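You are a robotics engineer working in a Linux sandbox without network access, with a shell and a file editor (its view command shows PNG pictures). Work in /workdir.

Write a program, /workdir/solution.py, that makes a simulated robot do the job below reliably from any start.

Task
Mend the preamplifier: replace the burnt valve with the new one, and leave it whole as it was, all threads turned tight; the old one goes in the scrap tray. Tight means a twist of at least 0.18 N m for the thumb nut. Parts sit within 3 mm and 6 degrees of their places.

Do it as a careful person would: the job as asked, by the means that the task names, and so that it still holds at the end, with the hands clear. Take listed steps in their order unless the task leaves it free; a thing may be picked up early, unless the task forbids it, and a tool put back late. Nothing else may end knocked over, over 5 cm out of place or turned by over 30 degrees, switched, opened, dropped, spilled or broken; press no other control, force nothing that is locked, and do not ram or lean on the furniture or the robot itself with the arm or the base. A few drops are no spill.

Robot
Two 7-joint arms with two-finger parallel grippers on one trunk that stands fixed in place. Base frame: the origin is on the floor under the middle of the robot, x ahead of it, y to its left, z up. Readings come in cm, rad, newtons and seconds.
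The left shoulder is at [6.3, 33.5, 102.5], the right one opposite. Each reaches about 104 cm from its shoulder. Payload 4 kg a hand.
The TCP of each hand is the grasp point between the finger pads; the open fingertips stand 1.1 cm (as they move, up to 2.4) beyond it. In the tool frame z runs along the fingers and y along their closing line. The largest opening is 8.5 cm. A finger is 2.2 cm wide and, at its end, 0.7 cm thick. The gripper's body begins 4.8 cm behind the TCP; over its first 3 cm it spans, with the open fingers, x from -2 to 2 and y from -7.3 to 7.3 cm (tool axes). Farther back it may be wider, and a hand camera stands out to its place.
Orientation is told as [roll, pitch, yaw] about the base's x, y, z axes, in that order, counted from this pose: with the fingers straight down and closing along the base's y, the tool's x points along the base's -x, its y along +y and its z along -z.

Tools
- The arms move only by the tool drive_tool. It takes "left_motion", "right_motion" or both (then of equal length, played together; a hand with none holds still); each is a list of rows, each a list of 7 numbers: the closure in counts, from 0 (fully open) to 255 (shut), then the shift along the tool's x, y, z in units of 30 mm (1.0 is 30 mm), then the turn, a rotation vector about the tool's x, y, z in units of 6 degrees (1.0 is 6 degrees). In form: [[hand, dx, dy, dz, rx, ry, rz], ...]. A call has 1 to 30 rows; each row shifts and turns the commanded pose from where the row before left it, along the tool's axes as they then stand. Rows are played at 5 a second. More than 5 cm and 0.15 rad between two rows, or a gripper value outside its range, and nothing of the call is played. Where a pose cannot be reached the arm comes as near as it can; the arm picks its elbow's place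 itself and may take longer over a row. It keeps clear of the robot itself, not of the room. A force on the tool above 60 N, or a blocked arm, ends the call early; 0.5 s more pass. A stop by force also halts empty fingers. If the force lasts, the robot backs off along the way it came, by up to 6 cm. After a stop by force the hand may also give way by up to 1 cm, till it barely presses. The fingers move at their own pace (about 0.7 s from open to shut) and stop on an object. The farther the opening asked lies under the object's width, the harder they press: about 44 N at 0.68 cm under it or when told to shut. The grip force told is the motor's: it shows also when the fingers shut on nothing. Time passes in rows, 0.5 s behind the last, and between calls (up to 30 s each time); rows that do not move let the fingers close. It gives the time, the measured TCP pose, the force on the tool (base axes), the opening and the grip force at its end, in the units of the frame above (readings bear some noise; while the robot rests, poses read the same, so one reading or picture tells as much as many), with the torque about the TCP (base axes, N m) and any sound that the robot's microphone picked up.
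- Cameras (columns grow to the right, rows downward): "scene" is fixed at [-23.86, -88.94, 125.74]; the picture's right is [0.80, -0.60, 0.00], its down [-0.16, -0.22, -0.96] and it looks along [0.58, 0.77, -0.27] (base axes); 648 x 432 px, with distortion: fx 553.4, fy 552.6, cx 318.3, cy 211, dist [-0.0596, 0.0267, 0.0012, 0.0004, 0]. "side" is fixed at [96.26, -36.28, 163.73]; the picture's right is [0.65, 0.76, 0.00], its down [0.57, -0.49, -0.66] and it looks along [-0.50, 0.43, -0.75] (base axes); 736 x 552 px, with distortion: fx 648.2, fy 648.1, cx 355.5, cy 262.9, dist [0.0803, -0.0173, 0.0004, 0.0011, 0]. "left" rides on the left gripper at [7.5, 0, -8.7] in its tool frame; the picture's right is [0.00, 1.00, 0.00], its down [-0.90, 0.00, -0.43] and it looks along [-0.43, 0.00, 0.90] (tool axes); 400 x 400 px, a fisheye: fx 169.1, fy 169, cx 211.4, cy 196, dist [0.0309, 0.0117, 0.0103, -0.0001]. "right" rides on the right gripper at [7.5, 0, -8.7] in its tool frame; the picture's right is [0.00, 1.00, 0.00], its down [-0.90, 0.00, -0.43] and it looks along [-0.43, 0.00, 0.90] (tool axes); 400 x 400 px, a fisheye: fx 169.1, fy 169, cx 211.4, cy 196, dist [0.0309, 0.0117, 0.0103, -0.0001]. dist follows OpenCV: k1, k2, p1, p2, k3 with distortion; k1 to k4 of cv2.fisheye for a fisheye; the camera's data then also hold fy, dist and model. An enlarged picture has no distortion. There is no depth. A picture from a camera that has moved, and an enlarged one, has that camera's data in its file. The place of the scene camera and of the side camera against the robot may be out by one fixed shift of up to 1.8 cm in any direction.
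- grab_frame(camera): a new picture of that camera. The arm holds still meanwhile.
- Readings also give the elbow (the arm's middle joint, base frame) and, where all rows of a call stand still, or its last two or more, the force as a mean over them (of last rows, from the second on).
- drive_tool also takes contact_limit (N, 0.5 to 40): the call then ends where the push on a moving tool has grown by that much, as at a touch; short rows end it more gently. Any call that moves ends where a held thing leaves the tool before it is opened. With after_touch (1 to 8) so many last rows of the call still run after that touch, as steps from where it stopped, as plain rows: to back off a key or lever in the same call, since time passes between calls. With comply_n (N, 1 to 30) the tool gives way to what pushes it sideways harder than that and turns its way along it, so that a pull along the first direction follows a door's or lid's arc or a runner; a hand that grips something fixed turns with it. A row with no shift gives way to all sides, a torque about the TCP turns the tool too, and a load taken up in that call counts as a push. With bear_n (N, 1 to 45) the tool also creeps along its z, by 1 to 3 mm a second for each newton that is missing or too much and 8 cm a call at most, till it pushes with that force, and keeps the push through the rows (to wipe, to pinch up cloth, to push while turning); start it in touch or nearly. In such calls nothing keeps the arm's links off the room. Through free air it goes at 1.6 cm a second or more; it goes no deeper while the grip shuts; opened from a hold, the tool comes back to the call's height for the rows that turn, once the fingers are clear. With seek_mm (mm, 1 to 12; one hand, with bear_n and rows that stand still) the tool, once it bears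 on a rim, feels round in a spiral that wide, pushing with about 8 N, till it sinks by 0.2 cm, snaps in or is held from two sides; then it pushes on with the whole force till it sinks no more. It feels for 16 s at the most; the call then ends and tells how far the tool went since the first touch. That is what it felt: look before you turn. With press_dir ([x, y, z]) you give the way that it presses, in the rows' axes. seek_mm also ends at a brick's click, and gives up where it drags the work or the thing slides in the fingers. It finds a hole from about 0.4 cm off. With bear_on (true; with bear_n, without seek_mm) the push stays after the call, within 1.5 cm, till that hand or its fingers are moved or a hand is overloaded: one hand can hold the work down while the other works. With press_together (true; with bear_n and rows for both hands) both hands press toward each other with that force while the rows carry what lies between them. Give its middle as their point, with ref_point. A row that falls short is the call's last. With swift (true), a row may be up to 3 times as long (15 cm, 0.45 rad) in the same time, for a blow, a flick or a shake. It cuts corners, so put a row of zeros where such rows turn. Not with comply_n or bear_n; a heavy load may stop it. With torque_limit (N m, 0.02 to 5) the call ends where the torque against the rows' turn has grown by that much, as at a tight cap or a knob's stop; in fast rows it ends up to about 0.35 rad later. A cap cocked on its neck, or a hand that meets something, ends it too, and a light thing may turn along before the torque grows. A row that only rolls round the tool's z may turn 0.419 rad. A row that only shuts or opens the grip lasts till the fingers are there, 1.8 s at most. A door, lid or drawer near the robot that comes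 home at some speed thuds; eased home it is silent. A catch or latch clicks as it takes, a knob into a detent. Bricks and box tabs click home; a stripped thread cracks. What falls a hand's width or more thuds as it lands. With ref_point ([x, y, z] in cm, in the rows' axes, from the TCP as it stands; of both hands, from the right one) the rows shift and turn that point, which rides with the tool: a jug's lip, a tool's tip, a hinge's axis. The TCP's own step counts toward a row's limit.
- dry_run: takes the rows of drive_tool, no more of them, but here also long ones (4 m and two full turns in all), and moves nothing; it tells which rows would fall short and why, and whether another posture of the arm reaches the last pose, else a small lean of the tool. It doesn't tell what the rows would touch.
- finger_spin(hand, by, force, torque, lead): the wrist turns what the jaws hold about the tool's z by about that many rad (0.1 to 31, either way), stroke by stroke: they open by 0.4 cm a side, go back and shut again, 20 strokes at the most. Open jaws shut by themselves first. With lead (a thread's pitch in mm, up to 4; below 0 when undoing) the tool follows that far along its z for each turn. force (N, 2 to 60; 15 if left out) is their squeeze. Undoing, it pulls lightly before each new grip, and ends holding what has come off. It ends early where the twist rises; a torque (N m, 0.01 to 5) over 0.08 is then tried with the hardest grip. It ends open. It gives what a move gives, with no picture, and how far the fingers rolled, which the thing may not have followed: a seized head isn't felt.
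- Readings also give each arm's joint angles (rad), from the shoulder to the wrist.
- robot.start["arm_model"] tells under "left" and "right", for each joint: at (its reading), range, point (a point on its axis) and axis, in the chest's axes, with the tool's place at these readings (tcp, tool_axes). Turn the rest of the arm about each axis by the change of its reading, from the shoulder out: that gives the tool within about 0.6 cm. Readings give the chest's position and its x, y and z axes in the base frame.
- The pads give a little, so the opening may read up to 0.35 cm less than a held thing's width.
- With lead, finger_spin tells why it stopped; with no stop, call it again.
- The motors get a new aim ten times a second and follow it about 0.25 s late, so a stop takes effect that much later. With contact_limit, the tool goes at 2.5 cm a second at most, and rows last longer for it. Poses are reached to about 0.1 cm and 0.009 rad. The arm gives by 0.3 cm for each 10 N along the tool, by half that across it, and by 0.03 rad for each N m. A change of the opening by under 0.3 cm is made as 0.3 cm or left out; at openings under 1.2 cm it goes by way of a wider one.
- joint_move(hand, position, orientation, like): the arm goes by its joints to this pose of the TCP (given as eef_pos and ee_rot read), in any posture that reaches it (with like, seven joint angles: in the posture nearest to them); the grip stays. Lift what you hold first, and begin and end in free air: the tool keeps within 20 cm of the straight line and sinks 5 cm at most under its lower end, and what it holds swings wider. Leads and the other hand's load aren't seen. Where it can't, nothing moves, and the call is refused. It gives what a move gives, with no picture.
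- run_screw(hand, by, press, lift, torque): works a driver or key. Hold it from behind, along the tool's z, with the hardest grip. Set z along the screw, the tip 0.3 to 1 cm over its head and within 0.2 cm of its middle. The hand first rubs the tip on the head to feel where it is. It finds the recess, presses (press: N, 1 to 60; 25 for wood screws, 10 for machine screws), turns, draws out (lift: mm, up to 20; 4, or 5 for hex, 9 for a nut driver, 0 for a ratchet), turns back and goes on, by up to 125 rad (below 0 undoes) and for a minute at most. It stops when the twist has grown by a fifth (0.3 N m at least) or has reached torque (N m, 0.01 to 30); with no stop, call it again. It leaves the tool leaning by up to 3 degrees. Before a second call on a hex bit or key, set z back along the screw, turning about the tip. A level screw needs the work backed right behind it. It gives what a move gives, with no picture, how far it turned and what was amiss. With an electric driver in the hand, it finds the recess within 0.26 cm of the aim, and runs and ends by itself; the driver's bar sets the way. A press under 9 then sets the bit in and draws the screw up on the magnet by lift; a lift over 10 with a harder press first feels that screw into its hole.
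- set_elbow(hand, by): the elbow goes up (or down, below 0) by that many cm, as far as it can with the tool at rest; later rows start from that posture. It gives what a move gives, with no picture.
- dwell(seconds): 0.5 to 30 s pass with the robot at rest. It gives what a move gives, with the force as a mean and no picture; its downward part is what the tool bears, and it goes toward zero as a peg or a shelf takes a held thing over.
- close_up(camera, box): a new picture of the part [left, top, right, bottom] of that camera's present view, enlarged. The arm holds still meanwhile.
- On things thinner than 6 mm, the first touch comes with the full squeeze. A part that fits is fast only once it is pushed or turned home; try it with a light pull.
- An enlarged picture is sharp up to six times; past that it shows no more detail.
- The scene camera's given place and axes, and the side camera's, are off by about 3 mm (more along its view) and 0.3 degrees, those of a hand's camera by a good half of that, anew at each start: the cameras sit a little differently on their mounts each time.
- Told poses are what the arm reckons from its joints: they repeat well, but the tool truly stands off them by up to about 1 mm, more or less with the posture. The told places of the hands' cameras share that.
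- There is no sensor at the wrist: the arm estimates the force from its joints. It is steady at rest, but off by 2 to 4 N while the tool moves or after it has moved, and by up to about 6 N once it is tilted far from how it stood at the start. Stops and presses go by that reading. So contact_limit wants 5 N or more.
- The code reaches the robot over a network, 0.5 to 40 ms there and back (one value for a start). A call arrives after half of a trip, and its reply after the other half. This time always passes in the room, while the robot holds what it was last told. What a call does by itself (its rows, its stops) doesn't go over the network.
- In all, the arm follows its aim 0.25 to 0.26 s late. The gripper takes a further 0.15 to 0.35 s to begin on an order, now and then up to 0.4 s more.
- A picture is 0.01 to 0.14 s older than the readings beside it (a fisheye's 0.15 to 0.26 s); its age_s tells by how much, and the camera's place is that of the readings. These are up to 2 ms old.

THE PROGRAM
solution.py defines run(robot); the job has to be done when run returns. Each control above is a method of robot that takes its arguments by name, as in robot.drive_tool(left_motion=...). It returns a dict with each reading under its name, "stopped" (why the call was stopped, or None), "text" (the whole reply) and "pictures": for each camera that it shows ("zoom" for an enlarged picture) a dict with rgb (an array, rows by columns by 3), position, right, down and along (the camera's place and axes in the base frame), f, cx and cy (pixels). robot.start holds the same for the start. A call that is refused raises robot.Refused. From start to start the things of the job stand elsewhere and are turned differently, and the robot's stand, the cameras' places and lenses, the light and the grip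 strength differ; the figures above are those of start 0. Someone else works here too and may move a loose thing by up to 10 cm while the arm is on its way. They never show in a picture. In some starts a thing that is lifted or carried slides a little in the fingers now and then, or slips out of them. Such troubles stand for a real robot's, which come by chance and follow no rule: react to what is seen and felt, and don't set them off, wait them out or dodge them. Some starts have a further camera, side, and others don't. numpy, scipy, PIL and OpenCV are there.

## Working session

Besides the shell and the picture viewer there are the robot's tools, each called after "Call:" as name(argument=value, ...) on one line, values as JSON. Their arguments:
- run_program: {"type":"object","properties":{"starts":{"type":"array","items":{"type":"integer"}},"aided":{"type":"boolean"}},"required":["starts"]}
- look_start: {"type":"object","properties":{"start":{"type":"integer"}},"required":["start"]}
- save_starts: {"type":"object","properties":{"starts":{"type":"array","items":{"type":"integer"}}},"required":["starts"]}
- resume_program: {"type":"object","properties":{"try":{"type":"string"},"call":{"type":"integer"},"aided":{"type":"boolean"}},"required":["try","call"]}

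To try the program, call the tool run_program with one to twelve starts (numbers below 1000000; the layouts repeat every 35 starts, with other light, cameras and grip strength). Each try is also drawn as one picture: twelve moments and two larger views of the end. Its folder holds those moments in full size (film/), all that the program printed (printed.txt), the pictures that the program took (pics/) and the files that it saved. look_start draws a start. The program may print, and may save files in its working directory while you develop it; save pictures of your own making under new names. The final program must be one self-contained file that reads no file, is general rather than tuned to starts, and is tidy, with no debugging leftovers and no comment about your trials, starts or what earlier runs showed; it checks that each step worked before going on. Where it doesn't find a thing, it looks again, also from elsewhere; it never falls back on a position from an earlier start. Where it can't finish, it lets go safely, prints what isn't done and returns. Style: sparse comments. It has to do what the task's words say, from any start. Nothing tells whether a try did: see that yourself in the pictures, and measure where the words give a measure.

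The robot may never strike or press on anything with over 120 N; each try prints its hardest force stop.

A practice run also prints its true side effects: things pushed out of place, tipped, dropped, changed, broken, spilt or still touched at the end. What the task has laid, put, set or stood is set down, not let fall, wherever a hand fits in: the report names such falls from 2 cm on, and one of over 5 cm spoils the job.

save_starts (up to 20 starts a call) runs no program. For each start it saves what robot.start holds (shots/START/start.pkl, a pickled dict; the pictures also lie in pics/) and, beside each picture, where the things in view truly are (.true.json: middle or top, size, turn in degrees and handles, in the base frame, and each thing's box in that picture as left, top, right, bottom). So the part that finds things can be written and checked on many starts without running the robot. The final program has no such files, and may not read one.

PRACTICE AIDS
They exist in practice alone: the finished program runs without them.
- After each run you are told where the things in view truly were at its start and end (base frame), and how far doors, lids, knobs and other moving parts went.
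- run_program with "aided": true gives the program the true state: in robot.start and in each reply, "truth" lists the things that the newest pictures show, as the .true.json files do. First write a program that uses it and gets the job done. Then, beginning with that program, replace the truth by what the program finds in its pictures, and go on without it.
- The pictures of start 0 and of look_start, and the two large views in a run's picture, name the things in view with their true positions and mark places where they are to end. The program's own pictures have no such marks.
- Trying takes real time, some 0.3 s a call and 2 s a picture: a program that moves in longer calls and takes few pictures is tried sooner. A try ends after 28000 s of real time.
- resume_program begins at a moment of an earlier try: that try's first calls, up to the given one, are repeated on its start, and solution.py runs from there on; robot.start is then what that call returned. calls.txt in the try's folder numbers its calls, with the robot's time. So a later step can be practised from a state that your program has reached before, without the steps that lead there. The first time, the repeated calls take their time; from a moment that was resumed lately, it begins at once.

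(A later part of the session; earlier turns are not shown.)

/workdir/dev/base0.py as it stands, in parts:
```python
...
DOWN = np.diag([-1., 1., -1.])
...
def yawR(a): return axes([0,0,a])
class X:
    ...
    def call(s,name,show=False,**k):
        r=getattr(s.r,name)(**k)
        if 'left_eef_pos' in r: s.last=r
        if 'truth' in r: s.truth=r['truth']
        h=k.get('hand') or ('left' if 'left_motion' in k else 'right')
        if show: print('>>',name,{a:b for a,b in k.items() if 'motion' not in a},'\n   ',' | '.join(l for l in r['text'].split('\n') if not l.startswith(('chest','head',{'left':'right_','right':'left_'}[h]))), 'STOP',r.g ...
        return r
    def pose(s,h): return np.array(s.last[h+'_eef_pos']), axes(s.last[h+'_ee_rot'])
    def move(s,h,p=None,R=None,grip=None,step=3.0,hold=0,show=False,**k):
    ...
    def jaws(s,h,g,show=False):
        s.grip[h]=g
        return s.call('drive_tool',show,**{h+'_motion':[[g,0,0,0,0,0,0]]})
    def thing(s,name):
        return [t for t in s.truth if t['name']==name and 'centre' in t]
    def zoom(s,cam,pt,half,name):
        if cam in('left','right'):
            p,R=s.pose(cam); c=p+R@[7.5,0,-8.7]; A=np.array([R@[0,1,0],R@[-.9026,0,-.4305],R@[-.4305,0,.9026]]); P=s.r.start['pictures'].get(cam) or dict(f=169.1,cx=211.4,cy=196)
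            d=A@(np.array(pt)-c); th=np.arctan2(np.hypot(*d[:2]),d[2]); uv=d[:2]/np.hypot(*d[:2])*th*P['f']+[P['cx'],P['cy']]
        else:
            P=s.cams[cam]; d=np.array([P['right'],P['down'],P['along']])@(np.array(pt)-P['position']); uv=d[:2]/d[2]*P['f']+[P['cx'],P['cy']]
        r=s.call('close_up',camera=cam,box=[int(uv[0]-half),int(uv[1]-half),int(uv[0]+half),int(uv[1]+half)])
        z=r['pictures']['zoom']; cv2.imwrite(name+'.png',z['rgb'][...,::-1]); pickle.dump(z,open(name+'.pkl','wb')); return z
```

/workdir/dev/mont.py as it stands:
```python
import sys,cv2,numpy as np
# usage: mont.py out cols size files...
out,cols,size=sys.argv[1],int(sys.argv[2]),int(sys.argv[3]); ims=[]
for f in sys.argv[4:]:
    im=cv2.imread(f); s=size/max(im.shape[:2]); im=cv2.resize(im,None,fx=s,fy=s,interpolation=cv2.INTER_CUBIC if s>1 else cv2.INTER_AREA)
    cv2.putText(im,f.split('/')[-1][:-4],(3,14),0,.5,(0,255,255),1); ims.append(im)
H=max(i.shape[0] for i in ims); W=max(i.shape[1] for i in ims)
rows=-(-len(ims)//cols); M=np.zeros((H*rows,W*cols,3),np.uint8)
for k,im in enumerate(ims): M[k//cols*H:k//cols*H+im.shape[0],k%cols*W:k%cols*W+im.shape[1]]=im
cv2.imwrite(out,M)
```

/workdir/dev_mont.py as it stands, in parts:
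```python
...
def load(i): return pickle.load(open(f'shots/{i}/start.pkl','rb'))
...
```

```bash
cd /workdir; cat > dev/pr.py <<'E'
import sys,re
t=open(sys.argv[1]).read()
t=re.sub(r'(left|right)_','',t); t=re.sub(r' \| (elbow|ft_torque): \[[^]]*\]','',t); t=re.sub(r"'size': \[[^]]*\], ",'',t); t=t.replace("'",'').replace(', ',',').replace("joints allow a turn about the tools z of",'allow').replace('\n    time_s',' t')
print(t)
E
python3 dev/pr.py runs/007_start0/printed.txt | cut -c1-420 | head -24; cat runs/007_start0/calls.txt | tr '\n' ';'
```

```text
>> drive_tool {}  t: 229.7 | eef_pos: [54.98,-3.62,97.0] | ee_rot: [-0.007,0.002,0.52] | force: [0.9,-0.6,-0.4] | gripper_width: 2.6 | grip_force: 43.7 | joint angles: [0.188,0.81,-0.803,1.098,0.56,1.44,2.77] | right allow: [6.283,-0.349] STOP None
>> drive_tool {contact_limit: 5}  t: 234.9 | eef_pos: [51.53,-12.47,79.9] | ee_rot: [0.003,-0.002,-0.005] | force: [1.5,0.6,0.8] | gripper_width: 2.6 | grip_force: 44.1 | joint angles: [0.054,0.836,-0.613,1.632,0.593,0.862,2.231] | right allow: [6.283,-1.222] | stopped in row 8 (right hand): the force on the tool changed by as much as was asked; the commanded pose now lies on the rows line,as far along as the tool go
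stopped stopped in row 8 (right hand): the force on the tool changed by as much as was asked; the commanded pose now lies on the rows line,as far along as the tool got
>> drive_tool {}  t: 236.1 | eef_pos: [51.52,-12.53,79.87] | ee_rot: [0.005,-0.002,-0.005] | force: [2.3,-0.9,-0.8] | mean force: [1.78,-0.06,0.03] | gripper_width: 3.84 | grip_force: 0.1 | joint angles: [0.051,0.838,-0.613,1.634,0.593,0.86,2.232] | right allow: [6.283,-1.222] STOP None
[{name: thumb nut,centre: [55.0,12.8,90.6],yaw: -90.0,tilt: 0,foot_top_z: [89.8,91.4]},{name: thumb nut,centre: [51.5,-12.4,77.7],yaw: -95.0,tilt: 0,foot_top_z: [76.9,78.5]}]
>> drive_tool {}  t: 246.5 | eef_pos: [54.82,12.72,92.22] | ee_rot: [0.0,0.0,-0.002] | force: [-2.5,-0.5,0.2] | gripper_width: 4.25 | grip_force: 0.0 | joint angles: [2.988,-0.801,2.173,1.419,0.67,1.269,2.276] | left allow: [1.047,-5.411] STOP None
>> finger_spin {hand: left,by: -31,force: 20,lead: -1.0}  t: 311.3 | eef_pos: [54.89,12.85,92.43] | ee_rot: [0.004,-0.012,-1.22] | force: [-0.7,1.0,-0.3] | mean force: [-0.72,0.96,-0.33] | gripper_width: 3.84 | grip_force: 0.1 | joint angles: [3.005,-0.763,2.248,1.426,0.606,1.229,-2.74] | fingers rolled: -14.486 | strokes: 5 STOP None
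[{name: thumb nut,centre: [54.9,12.8,90.9],yaw: 20.0,tilt: 0,foot_top_z: [90.1,91.7]},{name: thumb nut,centre: [51.5,-12.4,77.7],yaw: -95.0,tilt: 0,foot_top_z: [76.9,78.5]}]
>> finger_spin {hand: left,by: -31,force: 20,lead: -1.0}  t: 380.6 | eef_pos: [54.92,12.86,92.61] | ee_rot: [0.01,-0.006,-1.227] | force: [-0.6,0.0,0.2] | mean force: [-0.63,-0.08,0.17] | gripper_width: 3.84 | grip_force: 0.0 | joint angles: [3.005,-0.766,2.231,1.424,0.625,1.243,-2.749] | fingers rolled: -12.566 | strokes: 5 STOP None
[{name: thumb nut,centre: [54.9,12.8,91.1],yaw: 19.0,tilt: 0,foot_top_z: [90.3,91.9]},{name: thumb nut,centre: [51.5,-12.4,77.7],yaw: -95.0,tilt: 0,foot_top_z: [76.9,78.5]}]
>> finger_spin {hand: left,by: -31,force: 20,lead: -1.0}  t: 448.2 | eef_pos: [54.87,12.81,93.26] | ee_rot: [0.009,0.0,-1.225] | force: [-1.3,-0.2,-1.7] | gripper_width: 2.6 | grip_force: 43.8 | joint angles: [3.005,-0.764,2.22,1.408,0.623,1.267,-2.749] | fingers rolled: -12.566 | strokes: 5 | stopped: it has come off its thread and is still held STOP it has come off its thread and is still held
[{name: thumb nut,centre: [54.9,12.8,91.7],yaw: 18.0,tilt: 1,foot_top_z: [90.9,92.6]},{name: thumb nut,centre: [51.5,-12.4,77.7],yaw: -95.0,tilt: 0,foot_top_z: [76.9,78.5]}]
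>> drive_tool {contact_limit: 5}  t: 452.9 | eef_pos: [59.43,18.39,95.06] | ee_rot: [-0.016,-0.014,-0.558] | force: [0.3,-0.1,-1.0] | gripper_width: 2.6 | grip_force: 43.7 | joint angles: [3.058,-0.7,2.576,1.267,0.353,1.264,-3.06] | left hand out of reach,approached as far as the arm can: row 4 (row 4: joint 1,7 at its end (1 is at the shoulder); short by 0.3 cm and 0.017 rad) | left allow: [6.283,0.0] STOP None
>> drive_tool {contact_limit: 5}  t: 454.2 | eef_pos: [59.65,18.77,94.23] | ee_rot: [-0.024,-0.012,-0.534] | force: [-0.7,0.8,-1.3] | gripper_width: 2.6 | grip_force: 44.0 | joint angles: [3.06,-0.707,2.602,1.274,0.333,1.244,-3.06] | left hand out of reach,approached as far as the arm can: row 4 (row 4: joint 1,7 at its end (1 is at the shoulder); short by 0.4 cm and 0.017 rad) | left allow: [6.283,0.0] STOP None
[{name: thumb nut,centre: [60.2,18.1,77.9],yaw: 43.0,tilt: 42,foot_top_z: [76.2,79.7]},{name: thumb nut,centre: [51.5,-12.4,77.7],yaw: -95.0,tilt: 0,foot_top_z: [76.9,78.5]}]
Traceback (most recent call last):
  File "solution.py",line 76,in run
    x.zoom(h,[54.9,4.6,89],100,e_cage)
    ~~~~~~^^^^^^^^^^^^^^^^^^^^^^^^^^^^^^
  File "solution.py",line 43,in zoom
1 3.0 s drive_tool;2 5.3 s drive_tool;3 5.3 s close_up;4 5.4 s close_up;5 7.0 s drive_tool;6 7.0 s close_up;7 8.4 s drive_tool;8 8.4 s close_up;9 46.4 s finger_spin;10 46.4 s close_up;11 84.8 s finger_spin;12 84.9 s close_up;13 122.5 s finger_spin;14 122.5 s close_up;15 192.8 s finger_spin;16 192.9 s close_up;17 228.5 s finger_spin;18 228.5 s close_up;19 229.7 s drive_tool;20 229.7 s close_up;21 231.0 s drive_tool;22 232.9 s drive_tool;23 234.9 s drive_tool;24 236.1 s drive_tool;25 237.4 s drive_tool;26 237.4 s close_up;27 238.7 s drive_tool;28 238.8 s close_up;29 240.8 s drive_tool;30 245.4 s drive_tool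;31 246.5 s drive_tool;32 247.9 s drive_tool;33 247.9 s close_up;34 311.3 s finger_spin;35 380.6 s finger_spin;36 448.2 s finger_spin;37 449.3 s drive_tool;38 450.9 s drive_tool;39 451.6 s drive_tool;40 452.9 s drive_tool;41 454.2 s drive_tool;42 455.4 s drive_tool;43 456.1 s drive_tool;44 457.3 s drive_tool;
```

```bash
cd /workdir; python3 dev/mont.py v/m.png 4 400 runs/007_start0/{a_off,b_parked,c_stud,d_nut}.png
```

```text
(no output)
```

View /workdir/v/m.png

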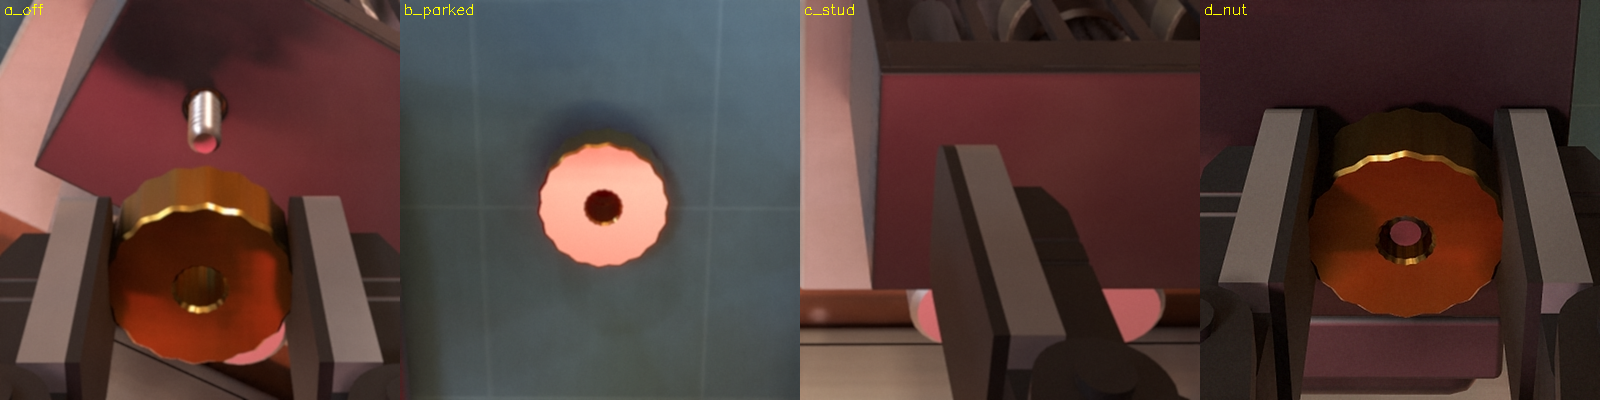

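```bash
cd /workdir; cat > dev/kin.py <<'E'
class Kin:
    def __init__(s, model, chest):
        s.at=np.array(model['at']); s.lim=np.array(model['range']); s.pt=np.array(model['point'])+chest; s.ax=np.array(model['axis'])
        s.ax/=np.linalg.norm(s.ax,axis=1)[:,None]; s.tcp=np.array(model['tcp'])+chest; s.R=np.array(model['tool_axes']).T
    def fk(s,q):
        R=np.eye(3); t=np.zeros(3); P=[];A=[]
        for a,p,d in zip(s.ax,s.pt,q-s.at):
            P.append(R@p+t); A.append(R@a)
            Q=cv2.Rodrigues(a*d)[0]; t=t+R@(p-Q@p); R=R@Q
        return R@s.tcp+t,R@s.R,np.array(P),np.array(A)
    def ik(s,p,R,twist=0.):
        d=p-31*R[:,2]-s.pt[1]
        q=np.array([np.arctan2(d[1],d[0])*s.ax[0,2],.7,twist,1.2,0,1.2,0.]); free=[0,1,3,4,5,6]
        Rq=s.fk(q)[1]; q[6]=np.arctan2(Rq[:,1]@R[:,0],Rq[:,0]@R[:,0])*np.sign(s.fk(q)[3][6]@Rq[:,2])
        for _ in range(40):
            pq,Rq,P,A=s.fk(q)
            e=np.r_[p-pq,30*cv2.Rodrigues(R@Rq.T)[0].ravel()]
            if np.abs(e).max()<.01:
                return (q+np.pi)%(2*np.pi)-np.pi
            J=np.hstack([np.cross(A,pq-P),30*A]).T[:,free]
            q[free]+=np.clip(np.linalg.solve(J.T@J+.5*np.eye(6),J.T@e),-.3,.3)
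        return None
E
cat > dev/t1.py <<'E'
exec(open('dev/base0.py').read());exec(open('dev/kin.py').read())
for i in range(0,35,1):
    s=pickle.load(open(f'shots/{i}/start.pkl','rb'))
    print(i,np.round(s['left_joint angles'],1),np.round(s['right_joint angles'],1), np.round(s['left_ee_rot'],1),np.round(s['right_ee_rot'],1)) if i%3==0 else 0
s=pickle.load(open(f'shots/0/start.pkl','rb'))
for h in('left','right'):
    k=Kin(s['arm_model'][h],np.array(s['chest position']))
    print(k.fk(np.array(s[h+'_joint angles']))[0],s[h+'_eef_pos'])
    for yaw in(0,90,180,-90):
        print(h,yaw,np.round(k.ik(np.array([54.9,4.6,92]),yawR(np.radians(yaw))),2))
print(k.fk(np.array([0.054,0.836,-0.613,1.632,0.593,0.862,2.231]))[0])
print(np.linalg.norm(np.diff(k.pt,axis=0),axis=1))
E
python3 dev/t1.py
```

```text
0 [ 0.5  0.1 -0.1  1.3  0.   1.7  2.5] [ 0.5  0.2 -0.2  1.3  0.   1.7  2.5] [ 0.  0. -0.] [-0.  0. -0.]
3 [ 0.6  0.8 -0.1  0.6  0.1  1.7  2.5] [-0.5  0.   0.   1.4  0.   1.7 -2.6] [0. 0. 0.] [0. 0. 0.]
6 [-0.5  0.1 -0.9  1.5  0.1  1.5  2.7] [ 0.6  0.1 -0.   1.3  0.   1.8  2.5] [ 0. -0.  0.] [0. 0. 0.]
9 [-0.   0.2 -0.5  1.4  0.1  1.6  2.6] [ 0.5  0.  -0.   1.3  0.   1.8  2.6] [0. 0. 0.] [0. 0. 0.]
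12 [-0.   0.3 -0.6  1.3  0.1  1.6  2.6] [ 0.4 -0.  -0.1  1.4  0.   1.7  2.6] [0. 0. 0.] [0. 0. 0.]
15 [ 0.9  0.5  0.1  0.9 -0.   1.8  2.3] [-0.3  0.1  0.3  1.4 -0.   1.6 -2.5] [0. 0. 0.] [ 0.  0. -0.]
18 [-0.5  0.3 -1.1  1.4  0.2  1.6  2.6] [ 0.6  0.2 -0.   1.4  0.   1.6  2.5] [0. 0. 0.] [0. 0. 0.]
21 [ 0.6  0.1 -0.   1.3  0.   1.7  2.6] [ 0.5  0.  -0.   1.3  0.   1.8  2.6] [0. 0. 0.] [0. 0. 0.]
24 [ 0.3 -0.  -0.2  1.4 -0.   1.7  2.6] [ 0.4  0.4 -0.3  1.2  0.1  1.5  2.5] [0. 0. 0.] [0. 0. 0.]
27 [ 0.1  0.3  0.7  1.4 -0.2  1.5 -2.6] [ 0.9  0.4 -0.   1.2  0.   1.5  2.3] [0. 0. 0.] [0. 0. 0.]
30 [-0.1  0.2 -0.7  1.4  0.1  1.6  2.6] [-0.5  0.3 -1.2  1.4  0.3  1.6  2.5] [0. 0. 0.] [0. 0. 0.]
33 [ 0.6  0.2 -0.1  1.3  0.   1.7  2.5] [-0.8  0.5 -1.4  1.5  0.5  1.6  2.6] [ 0.  0. -0.] [ 0.  0. -0.]
[ 35.43038521  12.6807812  117.52780004] [35.4, 12.69, 117.56]
left 0 [ 0.52  0.71  0.    1.24 -0.    1.19  2.62]
left 90 [ 0.52  0.71  0.    1.24 -0.    1.19  1.05]
left 180 [ 0.52  0.71  0.    1.24 -0.    1.19 -0.52]
left -90 [ 0.52  0.71  0.    1.24 -0.    1.19 -2.09]
[ 36.0796827  -10.56531858 115.70954295] [36.11, -10.53, 115.71]
right 0 [ 0.65  0.84  0.    0.98 -0.    1.32  2.49]
right 90 [ 0.65  0.84  0.    0.98 -0.    1.32 -2.22]
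right 180 [ 0.65  0.84  0.    0.98 -0.    1.32 -0.65]
right -90 [ 0.65  0.84  0.    0.98 -0.    1.32  0.92]
[ 51.52725812 -12.44696964  79.93506769]
[12.85143572 21.04410844 21.0476507  20.85611181 10.59827344 16.74002987]
```

```bash
cd /workdir; cat >> dev/base0.py <<'E'
    def jm(s,h,p,R,show=False):
        if not hasattr(s,'kin'):
            st=pickle.load(open('/workdir/shots/0/start.pkl','rb')) if 'arm_model' not in s.r.start else s.r.start
            s.kin={a:Kin(st['arm_model'][a],np.array(st['chest position'])) for a in('left','right')}
        q=s.kin[h].ik(np.array(p,float),R)
        return s.call('joint_move',show,hand=h,position=list(map(float,p)),orientation=Rot.from_matrix(R@DOWN).as_euler('xyz').tolist(),like=q.tolist())
E
sed -i 's/box=\[int(uv\[0\]-half),int(uv\[1\]-half),int(uv\[0\]+half),int(uv\[1\]+half)\]/box=[max(0,int(uv[0]-half)),max(0,int(uv[1]-half)),min(400 if len(cam)==5 and cam!="scene" or cam=="left" else 9999,int(uv[0]+half)),min(400 if cam in("left","right") else 9999,int(uv[1]+half))]/' dev/base0.py
cat > dev/e1.py <<'E'
def run(robot):
    x=X(robot); h='right'; x.grip[h]=140; print('arm_model' in robot.start, list(robot.start['pictures']))
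    x.move(h,[45,-30,110],yawR(0))
    h='left'; Y=yawR(np.pi/2)
    nut=np.array([54.9,12.8,90.6])
    x.jm(h,nut+[0,0,18],Y,show=True)
    x.move(h,nut+[0,0,8],Y,grip=130)
    x.move(h,nut+[0,0,1.6],Y,show=True)
    x.jaws(h,255)
    for i in range(8):
        r=x.call('finger_spin',True,hand=h,by=-31,force=20,lead=-1.0)
        if r['stopped']: break
    p,R=x.pose(h)
    x.move(h,p+[0,0,3],step=1)
    x.move(h,[63,22,97],Y)
    x.move(h,[63,22,81.5],Y)
    x.move(h,[63,22,79],Y,contact_limit=5,step=.3,show=True)
    x.jaws(h,140); print(x.thing('thumb nut'))
    x.move(h,[63,22,98],Y)
    x.move(h,[54.9,4.6,98],Y,grip=0)
    x.zoom(h,[54.9,4.6,89],100,'e_cage')
    x.move(h,[54.9,4.6,89.5],Y,show=True)
    x.jaws(h,255,show=True)
    x.zoom(h,[54.9,-3.6,89.8],35,'f_cage')
    x.move(h,[54.9,4.6,92],step=.5,show=True)
    x.zoom(h,[54.9,-3.6,92.3],35,'f_cage2')
    x.move(h,[54.9,4.6,102],step=1,show=True,hold=3); print(x.thing('valve cage'))
    x.zoom(h,[54.9,-3.6,102.3],35,'f_cage3')
    x.zoom(h,[54.9,0,100],120,'g_cage')
    x.move(h,[51,28,102],Y)
    x.move(h,[51,28,87],Y)
    x.move(h,[51,28,84],Y,contact_limit=6,step=.3,show=True)
    x.jaws(h,0); print(x.thing('valve cage'))
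    x.move(h,[51,28,102])
    x.move(h,[54.9,7,100],Y)
    x.zoom(h,[54.9,4.6,88],100,'h_bar');x.zoom(h,[54.9,4.6,88],30,'h_bar2');x.zoom(h,[54.9,0.1,88],30,'h_bar3');x.zoom(h,[54.9,-3.6,88],30,'h_bar4')
    x.move(h,[54.9,4.6,100],yawR(np.pi))
    x.zoom(h,[54.9,4.6,88],90,'i_bar')
    for cam,box in(('scene',[290,180,400,290]),('side',[310,250,470,410])):
        cv2.imwrite('j_'+cam+'.png',x.call('close_up',camera=cam,box=box)['pictures']['zoom']['rgb'][...,::-1])
    print([t for t in x.truth if 'cass' not in t['name']])
E
cat dev/base0.py dev/kin.py dev/e1.py > solution.py
```

```text
(no output)
```

Call:
resume_program(try="runs/007_start0", call=28, aided=true)

```text
start 0: the program crashed; ended at 465 s after 25 calls; force stops 0; side effects: none; picture: runs/008_start0/film.png
truly, at the start (base frame, cm): preamplifier chassis middle [56.8, 4.6, 84.1], turned -90.0 degrees; valve cage middle [54.9, 4.6, 85.4], turned -90.0 degrees; valve middle [54.9, 9.1, 85.0], turned -90.0 degrees; valve middle [54.9, 4.6, 85.0], turned -90.0 degrees; valve middle [61.3, -12.9, 80.9], turned -90.0 degrees; thumb nut middle [54.9, 12.8, 90.6], turned -90.0 degrees; thumb nut middle [54.9, -3.6, 90.6], turned -90.0 degrees; burnt valve middle [54.9, 0.1, 85.0], turned -90.0 degrees; scrap tray top [53.3, -22.6, 77.3], turned -90.0 degrees; scrap tray middle [53.3, -22.6, 78.4], turned -90.0 degrees
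truly, at the end (base frame, cm): preamplifier chassis middle [56.8, 4.6, 84.1], turned -90.0 degrees; clamp bar middle [54.9, 4.6, 89.0], turned -90.0 degrees; valve cage middle [54.9, 4.6, 85.4], turned -90.0 degrees; valve middle [54.9, 9.1, 85.0], turned -90.0 degrees; valve middle [54.9, 4.6, 85.0], turned -90.0 degrees; valve middle [61.3, -12.9, 80.9], turned -90.0 degrees; thumb nut middle [65.4, 23.8, 77.7], turned -120.0 degrees; thumb nut middle [51.5, -12.4, 77.7], turned -95.0 degrees; burnt valve middle [54.9, 0.1, 85.0], turned -90.0 degrees; scrap tray top [53.3, -22.6, 77.3], turned -90.0 degrees; preamplifier service board middle [56.8, 4.6, 77.1], turned -90.0 degrees; cassette deck rewind button middle [74.5, 13.5, 82.6], slid to -0.0 (shut 0.0, open 0.2); cassette deck play button middle [74.5, 9.5, 82.6], slid to -0.0 (shut 0.0, open 0.2); cassette deck power switch middle [75.9, 21.0, 83.5], turned to 0.0 degrees (shut 0.0, open 50.0); cassette deck forward button middle [74.5, 5.5, 82.6], slid to -0.0 (shut 0.0, open 0.2); cassette deck stop button middle [74.5, 1.5, 82.6], slid to -0.0 (shut 0.0, open 0.2)
truly, parts that move: cassette deck dub button slides from 0 (shut) to 2 (open) mm: -0 at the start, -0 to -0 on the way, -0 at the end; cassette deck stop button slides from 0 (shut) to 2 (open) mm: -0 at the start, -0 to -0 on the way, -0 at the end; cassette deck forward button slides from 0 (shut) to 2 (open) mm: -0 at the start, -0 to -0 on the way, -0 at the end; cassette deck input knob turns from 0 (shut) to 270 (open) degrees: 162 at the start, 162 to 162 on the way, 162 at the end; cassette deck play button slides from 0 (shut) to 2 (open) mm: -0 at the start, -0 to -0 on the way, -0 at the end; disc writer write button slides from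 0 (shut) to 2 (open) mm: -0 at the start, -0 to -0 on the way, -0 at the end; battery drawer slides from 0 (shut) to 336 (open) mm: 0 at the start, 0 to 0 on the way, 0 at the end; disc writer verify button slides from 0 (shut) to 2 (open) mm: -0 at the start, -0 to -0 on the way, -0 at the end
21, 1.71, 0.09] | left_ft_torque: [-0.25, -0.01, 0.01] | left_gripper_width: 0.0 | left_grip_force: 35.0 | left_joint angles: [0.897, 1.33, 2.04, 1.353, -1.419, 2.049, -3.058] | left_elbow: [32.71, 1.9, 112.01] | left joints allow a turn about the tool's z of: [6.283, 0.0] STOP None
>> drive_tool {} 
    time_s: 463.9 | left_eef_pos: [56.88, 15.87, 95.21] | left_ee_rot: [-0.012, -0.026, 0.466] | left_force: [-1.7, -0.1, -0.8] | left_ft_torque: [-0.08, -0.09, -0.01] | left_gripper_width: 0.0 | left_grip_force: 35.4 | left_joint angles: [0.918, 1.335, 2.037, 1.372, -1.422, 2.04, -3.063] | left_elbow: [32.09, 1.29, 111.8] | left hand out of reach, approached as far as the arm can: row 3 (row 3: joint 6, 7 at its end (1 is at the shoulder); short by 0.6 cm and 0.0 rad) | left joints allow a turn about the tool's z of: [6.283, 0.0] STOP None
>> drive_tool {} 
    time_s: 464.7 | left_eef_pos: [56.67, 15.57, 95.43] | left_ee_rot: [-0.012, -0.026, 0.457] | left_force: [-2.8, 0.8, -1.1] | left_ft_torque: [-0.1, -0.24, -0.13] | left_gripper_width: 0.0 | left_grip_force: 35.4 | left_joint angles: [0.925, 1.332, 2.039, 1.372, -1.419, 2.042, -3.058] | left_elbow: [31.84, 1.1, 111.91] | left hand out of reach, approached as far as the arm can: row 1 (row 1: joint 6, 7 at its end (1 is at the shoulder); short by 0.6 cm and 0.0 rad) | left joints allow a turn about the tool's z of: [6.283, 0.0] STOP None
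[{'name': 'valve cage', 'centre': [54.9, 4.6, 85.4], 'size': [21.0, 5.6, 9.0], 'yaw': -90.0, 'tilt': 0, 'foot_top_z': [80.9, 89.8]}]
Traceback (most recent call last):
  File "solution.py", line 100, in run
    x.zoom(h,[54.9,-3.6,102.3],35,'f_cage3')
    ~~~~~~^^^^^^^^^^^^^^^^^^^^^^^^^^^^^^^^^^
  File "solution.py", line 43, in zoom
    r=s.call('close_up',camera=cam,box=[max(0,int(uv[0]-half)),max(0,int(uv[1]-half)),min(400 if len(cam)==5 and cam!="scene" or cam=="left" else 9999,int(uv[0]+half)),min(400 if cam in("left","right") else 9999,int(uv[1]+half))])
  File "solution.py", line 10, in call
    r=getattr(s.r,name)(**k)
Refused: -9 is not a number from 0 to 400
```

```bash
cd /workdir; python3 dev/pr.py runs/008_start0/printed.txt | cut -c1-330 | head -12; tail -n +29 runs/008_start0/calls.txt | tr '\n' ';'
```

```text
True [zoom]
>> joint_move {hand: left,position: [54.9,12.8,108.6],orientation: [0.0,0.0,1.5707963267948963],like: [0.3890372556155204,0.5356743846717524,0.0,1.0066463334725135,2.1344916152354898e-05,1.5992352350486865,1.1816916524180154]}  t: 247.4 | eef_pos: [54.94,12.8,108.54] | ee_rot: [0.002,-0.004,1.569] | force: [-0.7,0.8,0.6] | gripp
>> drive_tool {}  t: 250.4 | eef_pos: [54.92,12.78,92.15] | ee_rot: [0.001,0.003,1.574] | force: [-3.0,0.2,0.0] | gripper_width: 4.25 | grip_force: 0.0 | joint angles: [0.368,0.625,-0.033,1.393,0.017,1.124,1.166] | left allow: [2.618,-4.887] STOP None
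>> finger_spin {hand: left,by: -31,force: 20,lead: -1.0}  t: 313.9 | eef_pos: [54.98,12.79,92.56] | ee_rot: [0.005,-0.014,-0.176] | force: [-1.7,0.8,-1.1] | mean force: [-1.75,0.63,-1.04] | gripper_width: 3.84 | grip_force: 0.1 | joint angles: [0.866,0.721,0.855,1.422,-0.552,1.234,-2.923] | fingers rolled: -13.963 | strokes: 5 S
>> finger_spin {hand: left,by: -31,force: 20,lead: -1.0}  t: 383.1 | eef_pos: [54.96,12.78,92.78] | ee_rot: [0.009,-0.017,-0.178] | force: [-1.1,0.5,-0.6] | mean force: [-0.94,0.54,-0.61] | gripper_width: 3.84 | grip_force: 0.0 | joint angles: [0.831,0.691,0.773,1.421,-0.485,1.21,-2.974] | fingers rolled: -12.566 | strokes: 5 ST
>> finger_spin {hand: left,by: -31,force: 20,lead: -1.0}  t: 450.5 | eef_pos: [54.9,12.78,93.5] | ee_rot: [0.012,-0.014,-0.178] | force: [-0.7,1.0,0.8] | gripper_width: 2.57 | grip_force: 44.3 | joint angles: [0.85,0.696,0.815,1.407,-0.504,1.241,-2.962] | fingers rolled: -12.566 | strokes: 5 | stopped: it has come off its thread
>> drive_tool {contact_limit: 5}  t: 455.2 | eef_pos: [57.44,16.21,96.21] | ee_rot: [0.003,-0.01,0.435] | force: [-1.9,-0.3,-0.9] | gripper_width: 2.57 | grip_force: 43.6 | joint angles: [0.892,1.302,2.011,1.307,-1.4,2.044,-3.058] | left hand out of reach,approached as far as the arm can: row 2 (row 2: joint 6,7 at its end (1 is
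>> drive_tool {contact_limit: 5}  t: 456.2 | eef_pos: [57.42,16.44,95.9] | ee_rot: [0.003,-0.01,0.449] | force: [-1.4,0.8,-1.1] | gripper_width: 2.57 | grip_force: 42.9 | joint angles: [0.888,1.316,2.023,1.318,-1.412,2.053,-3.061] | left hand out of reach,approached as far as the arm can: row 2 (row 2: joint 6,7 at its end (1 is
>> drive_tool {contact_limit: 5}  t: 457.1 | eef_pos: [57.45,16.55,95.59] | ee_rot: [-0.005,-0.015,0.457] | force: [-0.5,-0.3,-0.4] | gripper_width: 2.57 | grip_force: 43.6 | joint angles: [0.892,1.319,2.021,1.335,-1.415,2.044,-3.06] | left hand out of reach,approached as far as the arm can: row 2 (row 2: joint 6,7 at its end (1
[{name: thumb nut,centre: [65.4,23.8,77.7],yaw: -120.0,tilt: 180,foot_top_z: [76.9,78.5]},{name: thumb nut,centre: [51.5,-12.4,77.7],yaw: -95.0,tilt: 0,foot_top_z: [76.9,78.5]}]
>> drive_tool {}  t: 461.0 | eef_pos: [57.15,16.59,95.59] | ee_rot: [-0.004,-0.023,0.466] | force: [-1.1,1.6,0.1] | gripper_width: 8.49 | grip_force: 0.1 | joint angles: [0.897,1.33,2.04,1.353,-1.419,2.049,-3.058] | left hand out of reach,approached as far as the arm can: row 1 (row 1: joint 6,7 at its end (1 is at the shoulder)
>> drive_tool {}  t: 462.8 | eef_pos: [57.15,16.59,95.59] | ee_rot: [-0.004,-0.023,0.466] | force: [-1.1,1.7,0.1] | mean force: [-1.21,1.71,0.09] | gripper_width: 0.0 | grip_force: 35.0 | joint angles: [0.897,1.33,2.04,1.353,-1.419,2.049,-3.058] | left allow: [6.283,0.0] STOP None
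29 241.2 s drive_tool;30 247.4 s joint_move;31 249.2 s drive_tool;32 250.4 s drive_tool;33 252.0 s drive_tool;34 313.9 s finger_spin;35 383.1 s finger_spin;36 450.5 s finger_spin;37 451.6 s drive_tool;38 453.6 s drive_tool;39 454.3 s drive_tool;40 455.2 s drive_tool;41 456.2 s drive_tool;42 457.1 s drive_tool;43 458.2 s drive_tool;44 458.9 s drive_tool;45 460.3 s drive_tool;46 460.3 s close_up;47 461.0 s drive_tool;48 462.8 s drive_tool;49 462.8 s close_up;50 463.9 s drive_tool;51 463.9 s close_up;52 464.7 s drive_tool;
```

```bash
cd /workdir; cat > dev/arm.py <<'E'
import numpy as np, cv2, pickle, time
from scipy.spatial.transform import Rotation as Rot
DOWN = np.diag([-1., 1., -1.])
UP = np.array([0., 0., 1.])
class Trouble(Exception): pass
def turn(v): return cv2.Rodrigues(np.asarray(v, float))[0]
def turn_of(R): return Rot.from_matrix(R).as_rotvec()
def yawR(a): return turn(UP * a) @ DOWN
def wrap(a): return (a + np.pi) % (2 * np.pi) - np.pi

class Arm:
    def __init__(s, io, side):
        s.io, s.side, s.closure = io, side, 0
        m = io.robot.start['arm_model'][side]; chest = np.array(io.robot.start['chest position'])
        s.at=np.array(m['at']); s.lim=np.array(m['range']); s.pt=np.array(m['point'])+chest; s.ax=np.array(m['axis'])
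        s.ax/=np.linalg.norm(s.ax,axis=1)[:,None]; s.tcp=np.array(m['tcp'])+chest; s.R0=np.array(m['tool_axes']).T
        s.roll_sign=np.sign(s.ax[6]@s.R0[:,2])
    def read(s,k): return s.io.state[s.side+'_'+k]
    @property
    def p(s): return np.array(s.read('eef_pos'))
    @property
    def R(s): return Rot.from_euler('xyz', s.read('ee_rot')).as_matrix() @ DOWN
    @property
    def q(s): return np.array(s.read('joint angles'))
    def fk(s,q):
        R=np.eye(3); t=np.zeros(3); P=[];A=[]
        for a,p,d in zip(s.ax,s.pt,q-s.at):
            P.append(R@p+t); A.append(R@a)
            Q=turn(a*d); t=t+R@(p-Q@p); R=R@Q
        return R@s.tcp+t,R@s.R0,np.array(P),np.array(A)
    def ik(s,p,R,twist=0.):
        d=p-31*R[:,2]-s.pt[1]
        q=np.array([np.arctan2(d[1],d[0])*s.ax[0,2],.7,twist,1.2,0,1.2,0.]); free=[0,1,3,4,5,6]
        Rq=s.fk(q)[1]; q[6]=np.arctan2(Rq[:,1]@R[:,0],Rq[:,0]@R[:,0])*s.roll_sign
        for _ in range(40):
            pq,Rq,P,A=s.fk(q)
            e=np.r_[p-pq,30*turn_of(R@Rq.T)]
            if np.abs(e).max()<.02: return wrap(q)
            J=np.hstack([np.cross(A,pq-P),30*A]).T[:,free]
            q[free]+=np.clip(np.linalg.solve(J.T@J+.5*np.eye(6),J.T@e),-.3,.3)
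        return None
    def drive(s,rows,show=False,**k):
        rows=[[s.closure,*map(float,r)] for r in rows]
        for i in range(0,len(rows),30):
            r=s.io.call('drive_tool',show,**{s.side+'_motion':rows[i:i+30]},**k)
            if r['stopped']: break
        return r
    def rows(s,p,R,step):
        p0,R0=s.p,s.R
        D=R0.T@R; roll=np.arctan2(D[1,0]-D[0,1],D[0,0]+D[1,1])
        q=s.ik(p,R)
        if q is not None and abs(roll)>.3: roll+=2*np.pi*round(((q[6]-s.q[6])*s.roll_sign-roll)/(2*np.pi))
        swing=turn_of(D@turn(-UP*roll))
        n=int(max(1,np.ceil(np.linalg.norm(p-p0)/step),np.ceil((abs(roll)+np.linalg.norm(swing))/.14)))
        Rs=[R0@turn(swing*i/n)@turn(UP*roll*i/n) for i in range(n+1)]
        return [[*(a.T@(p-p0)/n/3),*(np.degrees(turn_of(a.T@b))/6)] for a,b in zip(Rs,Rs[1:])]
    def go(s,p=None,R=None,grip=None,step=3.,show=False,hold=0,**k):
        p=s.p if p is None else np.array(p,float); R=s.R if R is None else R
        if grip is not None: s.closure=grip
        r=s.drive(s.rows(p,R,step)+[[0]*6]*hold,show,**k)
        if not k and (np.linalg.norm(s.p-p)>.6 or np.linalg.norm(turn_of(s.R.T@R))>.05): raise Trouble('not there '+r['text'])
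        return r
    def settle(s,p,R,n=4,show=False):
        for _ in range(n):
            if show: print('   err mm',np.round(10*(s.p-p),2),np.round(1000*turn_of(s.R@R.T)))
            if np.linalg.norm(s.p-p)<.025 and np.linalg.norm(turn_of(s.R.T@R))<.002: break
            s.go(p,R)
    def jaws(s,g,show=False):
        s.closure=g; return s.drive([[0]*6],show)
    def jm(s,p,R,show=False):
        p=np.array(p,float)
        return s.io.call('joint_move',show,hand=s.side,position=p.tolist(),orientation=Rot.from_matrix(R@DOWN).as_euler('xyz').tolist(),like=s.ik(p,R).tolist())
    def zoom(s,pt,half,name):
        p,R=s.p,s.R; c=p+R@[7.5,0,-8.7]; A=np.array([R@[0,1,0],R@[-.9026,0,-.4305],R@[-.4305,0,.9026]])
        d=A@(np.array(pt)-c); th=np.arctan2(np.hypot(*d[:2]),d[2]); uv=d[:2]/np.hypot(*d[:2])*th*169+[211,196]
        z=s.io.call('close_up',camera=s.side,box=np.clip([*(uv-half),*(uv+half)],0,400).astype(int).tolist())['pictures']['zoom']
        z['tool']=(p,R); z['truth']=s.io.truth
        cv2.imwrite(name+'.png',z['rgb'][...,::-1]); pickle.dump(z,open(name+'.pkl','wb')); return z
class IO:
    def __init__(s,robot):
        s.robot=robot; s.state=dict(robot.start); s.truth=robot.start.get('truth')
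        if 'left_eef_pos' not in s.state: s.call('dwell',seconds=.5)
    def call(s,name,show=False,**k):
        r=getattr(s.robot,name)(**k); s.state.update(r)
        if 'truth' in r: s.truth=r['truth']
        h=k.get('hand') or ('left' if 'left_motion' in k else 'right')
        if show: print('>>',name,{a:b for a,b in k.items() if 'motion' not in a and a!='like'},' | '.join(l for l in r['text'].split('\n') if not l.startswith(('chest','head',h+' joints allow',h+'_elbow',{'left':'right_','right':'left_'}[h]))).replace(h+'_','').replace(', ',','))
        return r
    def thing(s,name): return [(t['centre'],t['yaw'],t['tilt'],t['foot_top_z']) for t in s.truth if t['name']==name and 'centre' in t]
E
cat > dev/e1.py <<'E'
def run(robot):
    t0=time.time()
    io=IO(robot); a=Arm(io,'left'); a.closure=255; Y=yawR(np.pi/2)
    a.go(a.p+[0,0,3],step=1)
    a.go([63,22,97],Y,show=True)
    a.go([63,22,81.5],Y)
    a.go([63,22,79],Y,contact_limit=5,step=.3,show=True)
    a.jaws(140); print(io.thing('thumb nut'))
    a.go([63,22,98],Y)
    a.go([54.9,4.6,98],Y,grip=0)
    a.settle([54.9,4.6,98],Y,6,True)
    a.zoom([54.9,4.6,89],100,'e_cage')
    a.go([54.9,4.6,89.5],Y,show=True)
    a.settle([54.9,4.6,89.5],Y,6,True)
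    a.jaws(255,show=True)
    a.zoom([54.9,-3.6,89.8],35,'f_cage')
    a.go([54.9,4.6,92],step=.5,show=True)
    a.zoom([54.9,-3.6,92.3],35,'f_cage2')
    a.go([54.9,4.6,102],step=1,show=True,hold=3); print(io.thing('valve cage'))
    a.zoom([54.9,-3.6,102.3],35,'f_cage3')
    a.zoom([54.9,0,100],120,'g_cage')
    a.go([51,28,102],Y)
    a.go([51,28,87],Y)
    a.go([51,28,84],Y,contact_limit=6,step=.3,show=True)
    a.jaws(0); print(io.thing('valve cage'))
    a.go([51,28,102])
    a.go([54.9,7,100],Y)
    a.zoom([54.9,4.6,88],100,'h_bar');a.zoom([54.9,4.6,88],30,'h_bar2');a.zoom([54.9,0.1,88],30,'h_bar3');a.zoom([54.9,-3.6,88],30,'h_bar4')
    a.go([54.9,4.6,100],yawR(np.pi))
    a.zoom([54.9,4.6,88],90,'i_bar')
    for cam,box in(('scene',[290,180,400,290]),('side',[310,250,470,410])):
        cv2.imwrite('j_'+cam+'.png',io.call('close_up',camera=cam,box=box)['pictures']['zoom']['rgb'][...,::-1])
    print([t for t in io.truth if 'cass' not in t['name']]); print(time.time()-t0)
E
cat dev/arm.py dev/e1.py > solution.py
```

```text
(no output)
```

Call:
resume_program(try="runs/008_start0", call=36, aided=true)

```text
start 0: the program ran to its end; ended at 499 s after 43 calls; force stops 0; side effects: none; picture: runs/009_start0/film.png
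truly, at the start (base frame, cm): preamplifier chassis middle [56.8, 4.6, 84.1], turned -90.0 degrees; valve cage middle [54.9, 4.6, 85.4], turned -90.0 degrees; valve middle [54.9, 9.1, 85.0], turned -90.0 degrees; valve middle [54.9, 4.6, 85.0], turned -90.0 degrees; valve middle [61.3, -12.9, 80.9], turned -90.0 degrees; thumb nut middle [54.9, 12.8, 90.6], turned -90.0 degrees; thumb nut middle [54.9, -3.6, 90.6], turned -90.0 degrees; burnt valve middle [54.9, 0.1, 85.0], turned -90.0 degrees; scrap tray top [53.3, -22.6, 77.3], turned -90.0 degrees; scrap tray middle [53.3, -22.6, 78.4], turned -90.0 degrees
truly, at the end (base frame, cm): preamplifier chassis middle [56.8, 4.6, 84.1], turned -90.0 degrees; clamp bar middle [54.9, 4.6, 89.0], turned -90.0 degrees; valve cage middle [51.1, 28.1, 81.4], turned -90.0 degrees; valve middle [54.9, 9.1, 85.0], turned -90.0 degrees; valve middle [54.9, 4.6, 85.0], turned -90.0 degrees; valve middle [61.3, -12.9, 80.9], turned -90.0 degrees; thumb nut middle [63.0, 22.0, 77.7], turned 85.0 degrees; thumb nut middle [51.5, -12.4, 77.7], turned -95.0 degrees; burnt valve middle [54.9, 0.1, 85.0], turned -90.0 degrees; scrap tray top [53.3, -22.6, 77.3], turned -90.0 degrees; preamplifier service board middle [56.8, 4.6, 77.1], turned -90.0 degrees; cassette deck forward button middle [74.5, 5.5, 82.6], slid to -0.0 (shut 0.0, open 0.2); cassette deck stop button middle [74.5, 1.5, 82.6], slid to -0.0 (shut 0.0, open 0.2); cassette deck play button middle [74.5, 9.5, 82.6], slid to -0.0 (shut 0.0, open 0.2); cassette deck dub button middle [74.5, -2.5, 82.6], slid to -0.0 (shut 0.0, open 0.2); cassette deck rewind button middle [74.5, 13.5, 82.6], slid to -0.0 (shut 0.0, open 0.2)
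truly, parts that move: cassette deck dub button slides from 0 (shut) to 2 (open) mm: -0 at the start, -0 to -0 on the way, -0 at the end; cassette deck input knob turns from 0 (shut) to 270 (open) degrees: 162 at the start, 162 to 162 on the way, 162 at the end; cassette deck stop button slides from 0 (shut) to 2 (open) mm: -0 at the start, -0 to -0 on the way, -0 at the end; cassette deck forward button slides from 0 (shut) to 2 (open) mm: -0 at the start, -0 to -0 on the way, -0 at the end; disc writer write button slides from 0 (shut) to 2 (open) mm: -0 at the start, -0 to -0 on the way, -0 at the end; disc writer verify button slides from 0 (shut) to 2 (open) mm: -0 at the start, -0 to -0 on the way, -0 at the end; cassette deck rewind button slides from 0 (shut) to 2 (open) mm: -0 at the start, -0 to -0 on the way, -0 at the end; cassette deck play button slides from 0 (shut) to 2 (open) mm: -0 at the start, -0 to -0 on the way, -0 at the end

>> drive_tool {} time_s: 481.9 | eef_pos: [54.96,4.54,92.06] | ee_rot: [-0.003,-0.001,1.571] | force: [-1.2,-1.0,-2.4] | ft_torque: [0.2,0.04,-0.22] | gripper_width: 5.61 | grip_force: 43.9 | joint angles: [0.391,0.726,-0.26,1.232,0.187,1.206,0.916]
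>> drive_tool {} time_s: 485.0 | eef_pos: [54.92,4.68,101.89] | ee_rot: [-0.003,-0.001,1.571] | force: [-0.1,-0.1,-3.3] | mean force: [-0.3,-0.03,-3.16] | ft_torque: [-0.05,0.24,-0.07] | gripper_width: 5.61 | grip_force: 43.2 | joint angles: [0.396,0.661,-0.272,1.026,0.169,1.471,0.941]
[([54.9, 4.7, 97.8], -90.0, 0, [93.3, 102.2])]
>> drive_tool {'contact_limit': 6} time_s: 491.2 | eef_pos: [51.1,28.02,85.51] | ee_rot: [-0.002,-0.003,1.567] | force: [-0.6,0.6,-0.5] | ft_torque: [-0.01,0.16,0.25] | gripper_width: 5.61 | grip_force: 44.0 | joint angles: [-0.028,0.576,-0.204,1.759,0.159,0.82,1.321] | stopped in row 8 (left hand): the force on the tool changed by as much as was asked; the commanded pose now lies on the row's line,as far along as the tool got
[([51.1, 28.1, 81.4], -90.0, 0, [76.9, 85.8])]
[{'name': 'preamplifier chassis', 'centre': [56.8, 4.6, 84.1], 'size': [24.0, 16.2, 14.4], 'yaw': -90.0, 'tilt': 0, 'foot_top_z': [76.9, 91.3]}, {'name': 'clamp bar', 'centre': [54.9, 4.6, 89.0], 'size': [19.0, 3.4, 0.8], 'yaw': -90.0, 'tilt': 0, 'foot_top_z': [88.6, 89.4]}, {'name': 'valve cage', 'centre': [51.1, 28.1, 81.4], 'size': [21.0, 5.6, 9.0], 'yaw': -90.0, 'tilt': 0, 'foot_top_z': [76.9, 85.8]}, {'name': 'valve', 'centre': [54.9, 9.1, 85.0], 'size': [3.1, 3.1, 7.8], 'yaw': -90.0, 'tilt': 0, 'foot_top_z': [81.1, 88.9]}, {'name': 'valve', 'centre': [54.9, 4.6, 85.0], 'size': [3.1, 3.1, 7.8], 'yaw': -90.0, 'tilt': 0, 'foot_top_z': [81.1, 88.9]}, {'name': 'valve', 'centre': [61.3, -12.9, 80.9], 'size': [3.1, 3.1, 7.8], 'yaw': -90.0, 'tilt': 0, 'foot_top_z': [77.0, 84.8]}, {'name': 'thumb nut', 'centre': [63.0, 22.0, 77.7], 'size': [2.6, 2.6, 1.6], 'yaw': 85.0, 'tilt': 0, 'foot_top_z': [76.9, 78.5]}, {'name': 'thumb nut', 'centre': [51.5, -12.4, 77.7], 'size': [2.6, 2.6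, 1.6], 'yaw': -95.0, 'tilt': 0, 'foot_top_z': [76.9, 78.5]}, {'name': 'burnt valve', 'centre': [54.9, 0.1, 85.0], 'size': [3.1, 3.1, 7.8], 'yaw': -90.0, 'tilt': 0, 'foot_top_z': [81.1, 88.9]}, {'name': 'scrap tray', 'top': [53.3, -22.6, 77.3], 'size': [10.9, 7.9], 'yaw': -90.0}, {'name': 'preamplifier service board', 'centre': [56.8, 4.6, 77.1], 'size': [68.0, 20.0, 2.3], 'yaw': -90.0, 'tilt': 0, 'foot_top_z': [76.0, 78.3]}]
64.21130180358887
```

```bash
cd /workdir; grep -E "err|time_s" runs/009_start0/printed.txt | cut -c1-130 | head -18; python3 dev/mont.py v/m.png 4 400 runs/009_start0/{e_cage,f_cage,f_cage2,f_cage3,g_cage,h_bar,h_bar2,h_bar3,h_bar4,i_bar,j_scene,j_side}.png
```

```text
>> drive_tool {} time_s: 458.1 | eef_pos: [62.26,21.15,96.92] | ee_rot: [-0.005,0.003,1.993] | force: [-0.9,0.4,-0.1] | ft_torque:
>> drive_tool {} time_s: 459.2 | eef_pos: [62.95,22.06,96.97] | ee_rot: [0.0,-0.004,1.576] | force: [-0.1,0.0,-1.1] | ft_torque: [
>> drive_tool {'contact_limit': 5} time_s: 463.5 | eef_pos: [62.93,21.96,79.42] | ee_rot: [-0.004,0.0,1.569] | force: [-1.7,1.2,1.
   err mm [0.9 0.7 1.4] [-0.  4.  2.]
   err mm [-1.2 -0.2 -0.5] [-2.  5.  0.]
   err mm [ 0.5  0.4 -0.3] [-0. -7. -9.]
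   err mm [-0.2 -0.6 -0.2] [5. 0. 0.]
   err mm [0.6 0.4 0.7] [-4.  5.  0.]
   err mm [ 0.  -0.4 -0.1] [ 0. -7.  0.]
>> drive_tool {} time_s: 473.9 | eef_pos: [54.87,4.7,89.48] | ee_rot: [-0.004,-0.002,1.571] | force: [-1.3,1.2,-0.6] | ft_torque: 
   err mm [-0.3  1.  -0.2] [ 2. -4.  0.]
   err mm [-0.2 -0.2 -0.2] [ 2. -4.  0.]
   err mm [ 0.1  0.3 -0.1] [-5.  2.  0.]
   err mm [ 0.3  0.2 -0.2] [-0.  9.  0.]
   err mm [-0.5 -0.5  0.2] [ 1. -3.  0.]
   err mm [0.  0.2 0. ] [ 1. -3.  0.]
>> drive_tool {} time_s: 480.3 | eef_pos: [54.93,4.58,89.51] | ee_rot: [-0.003,-0.001,1.571] | force: [-1.9,0.1,-0.9] | mean force
>> drive_tool {} time_s: 481.9 | eef_pos: [54.96,4.54,92.06] | ee_rot: [-0.003,-0.001,1.571] | force: [-1.2,-1.0,-2.4] | ft_torque
```

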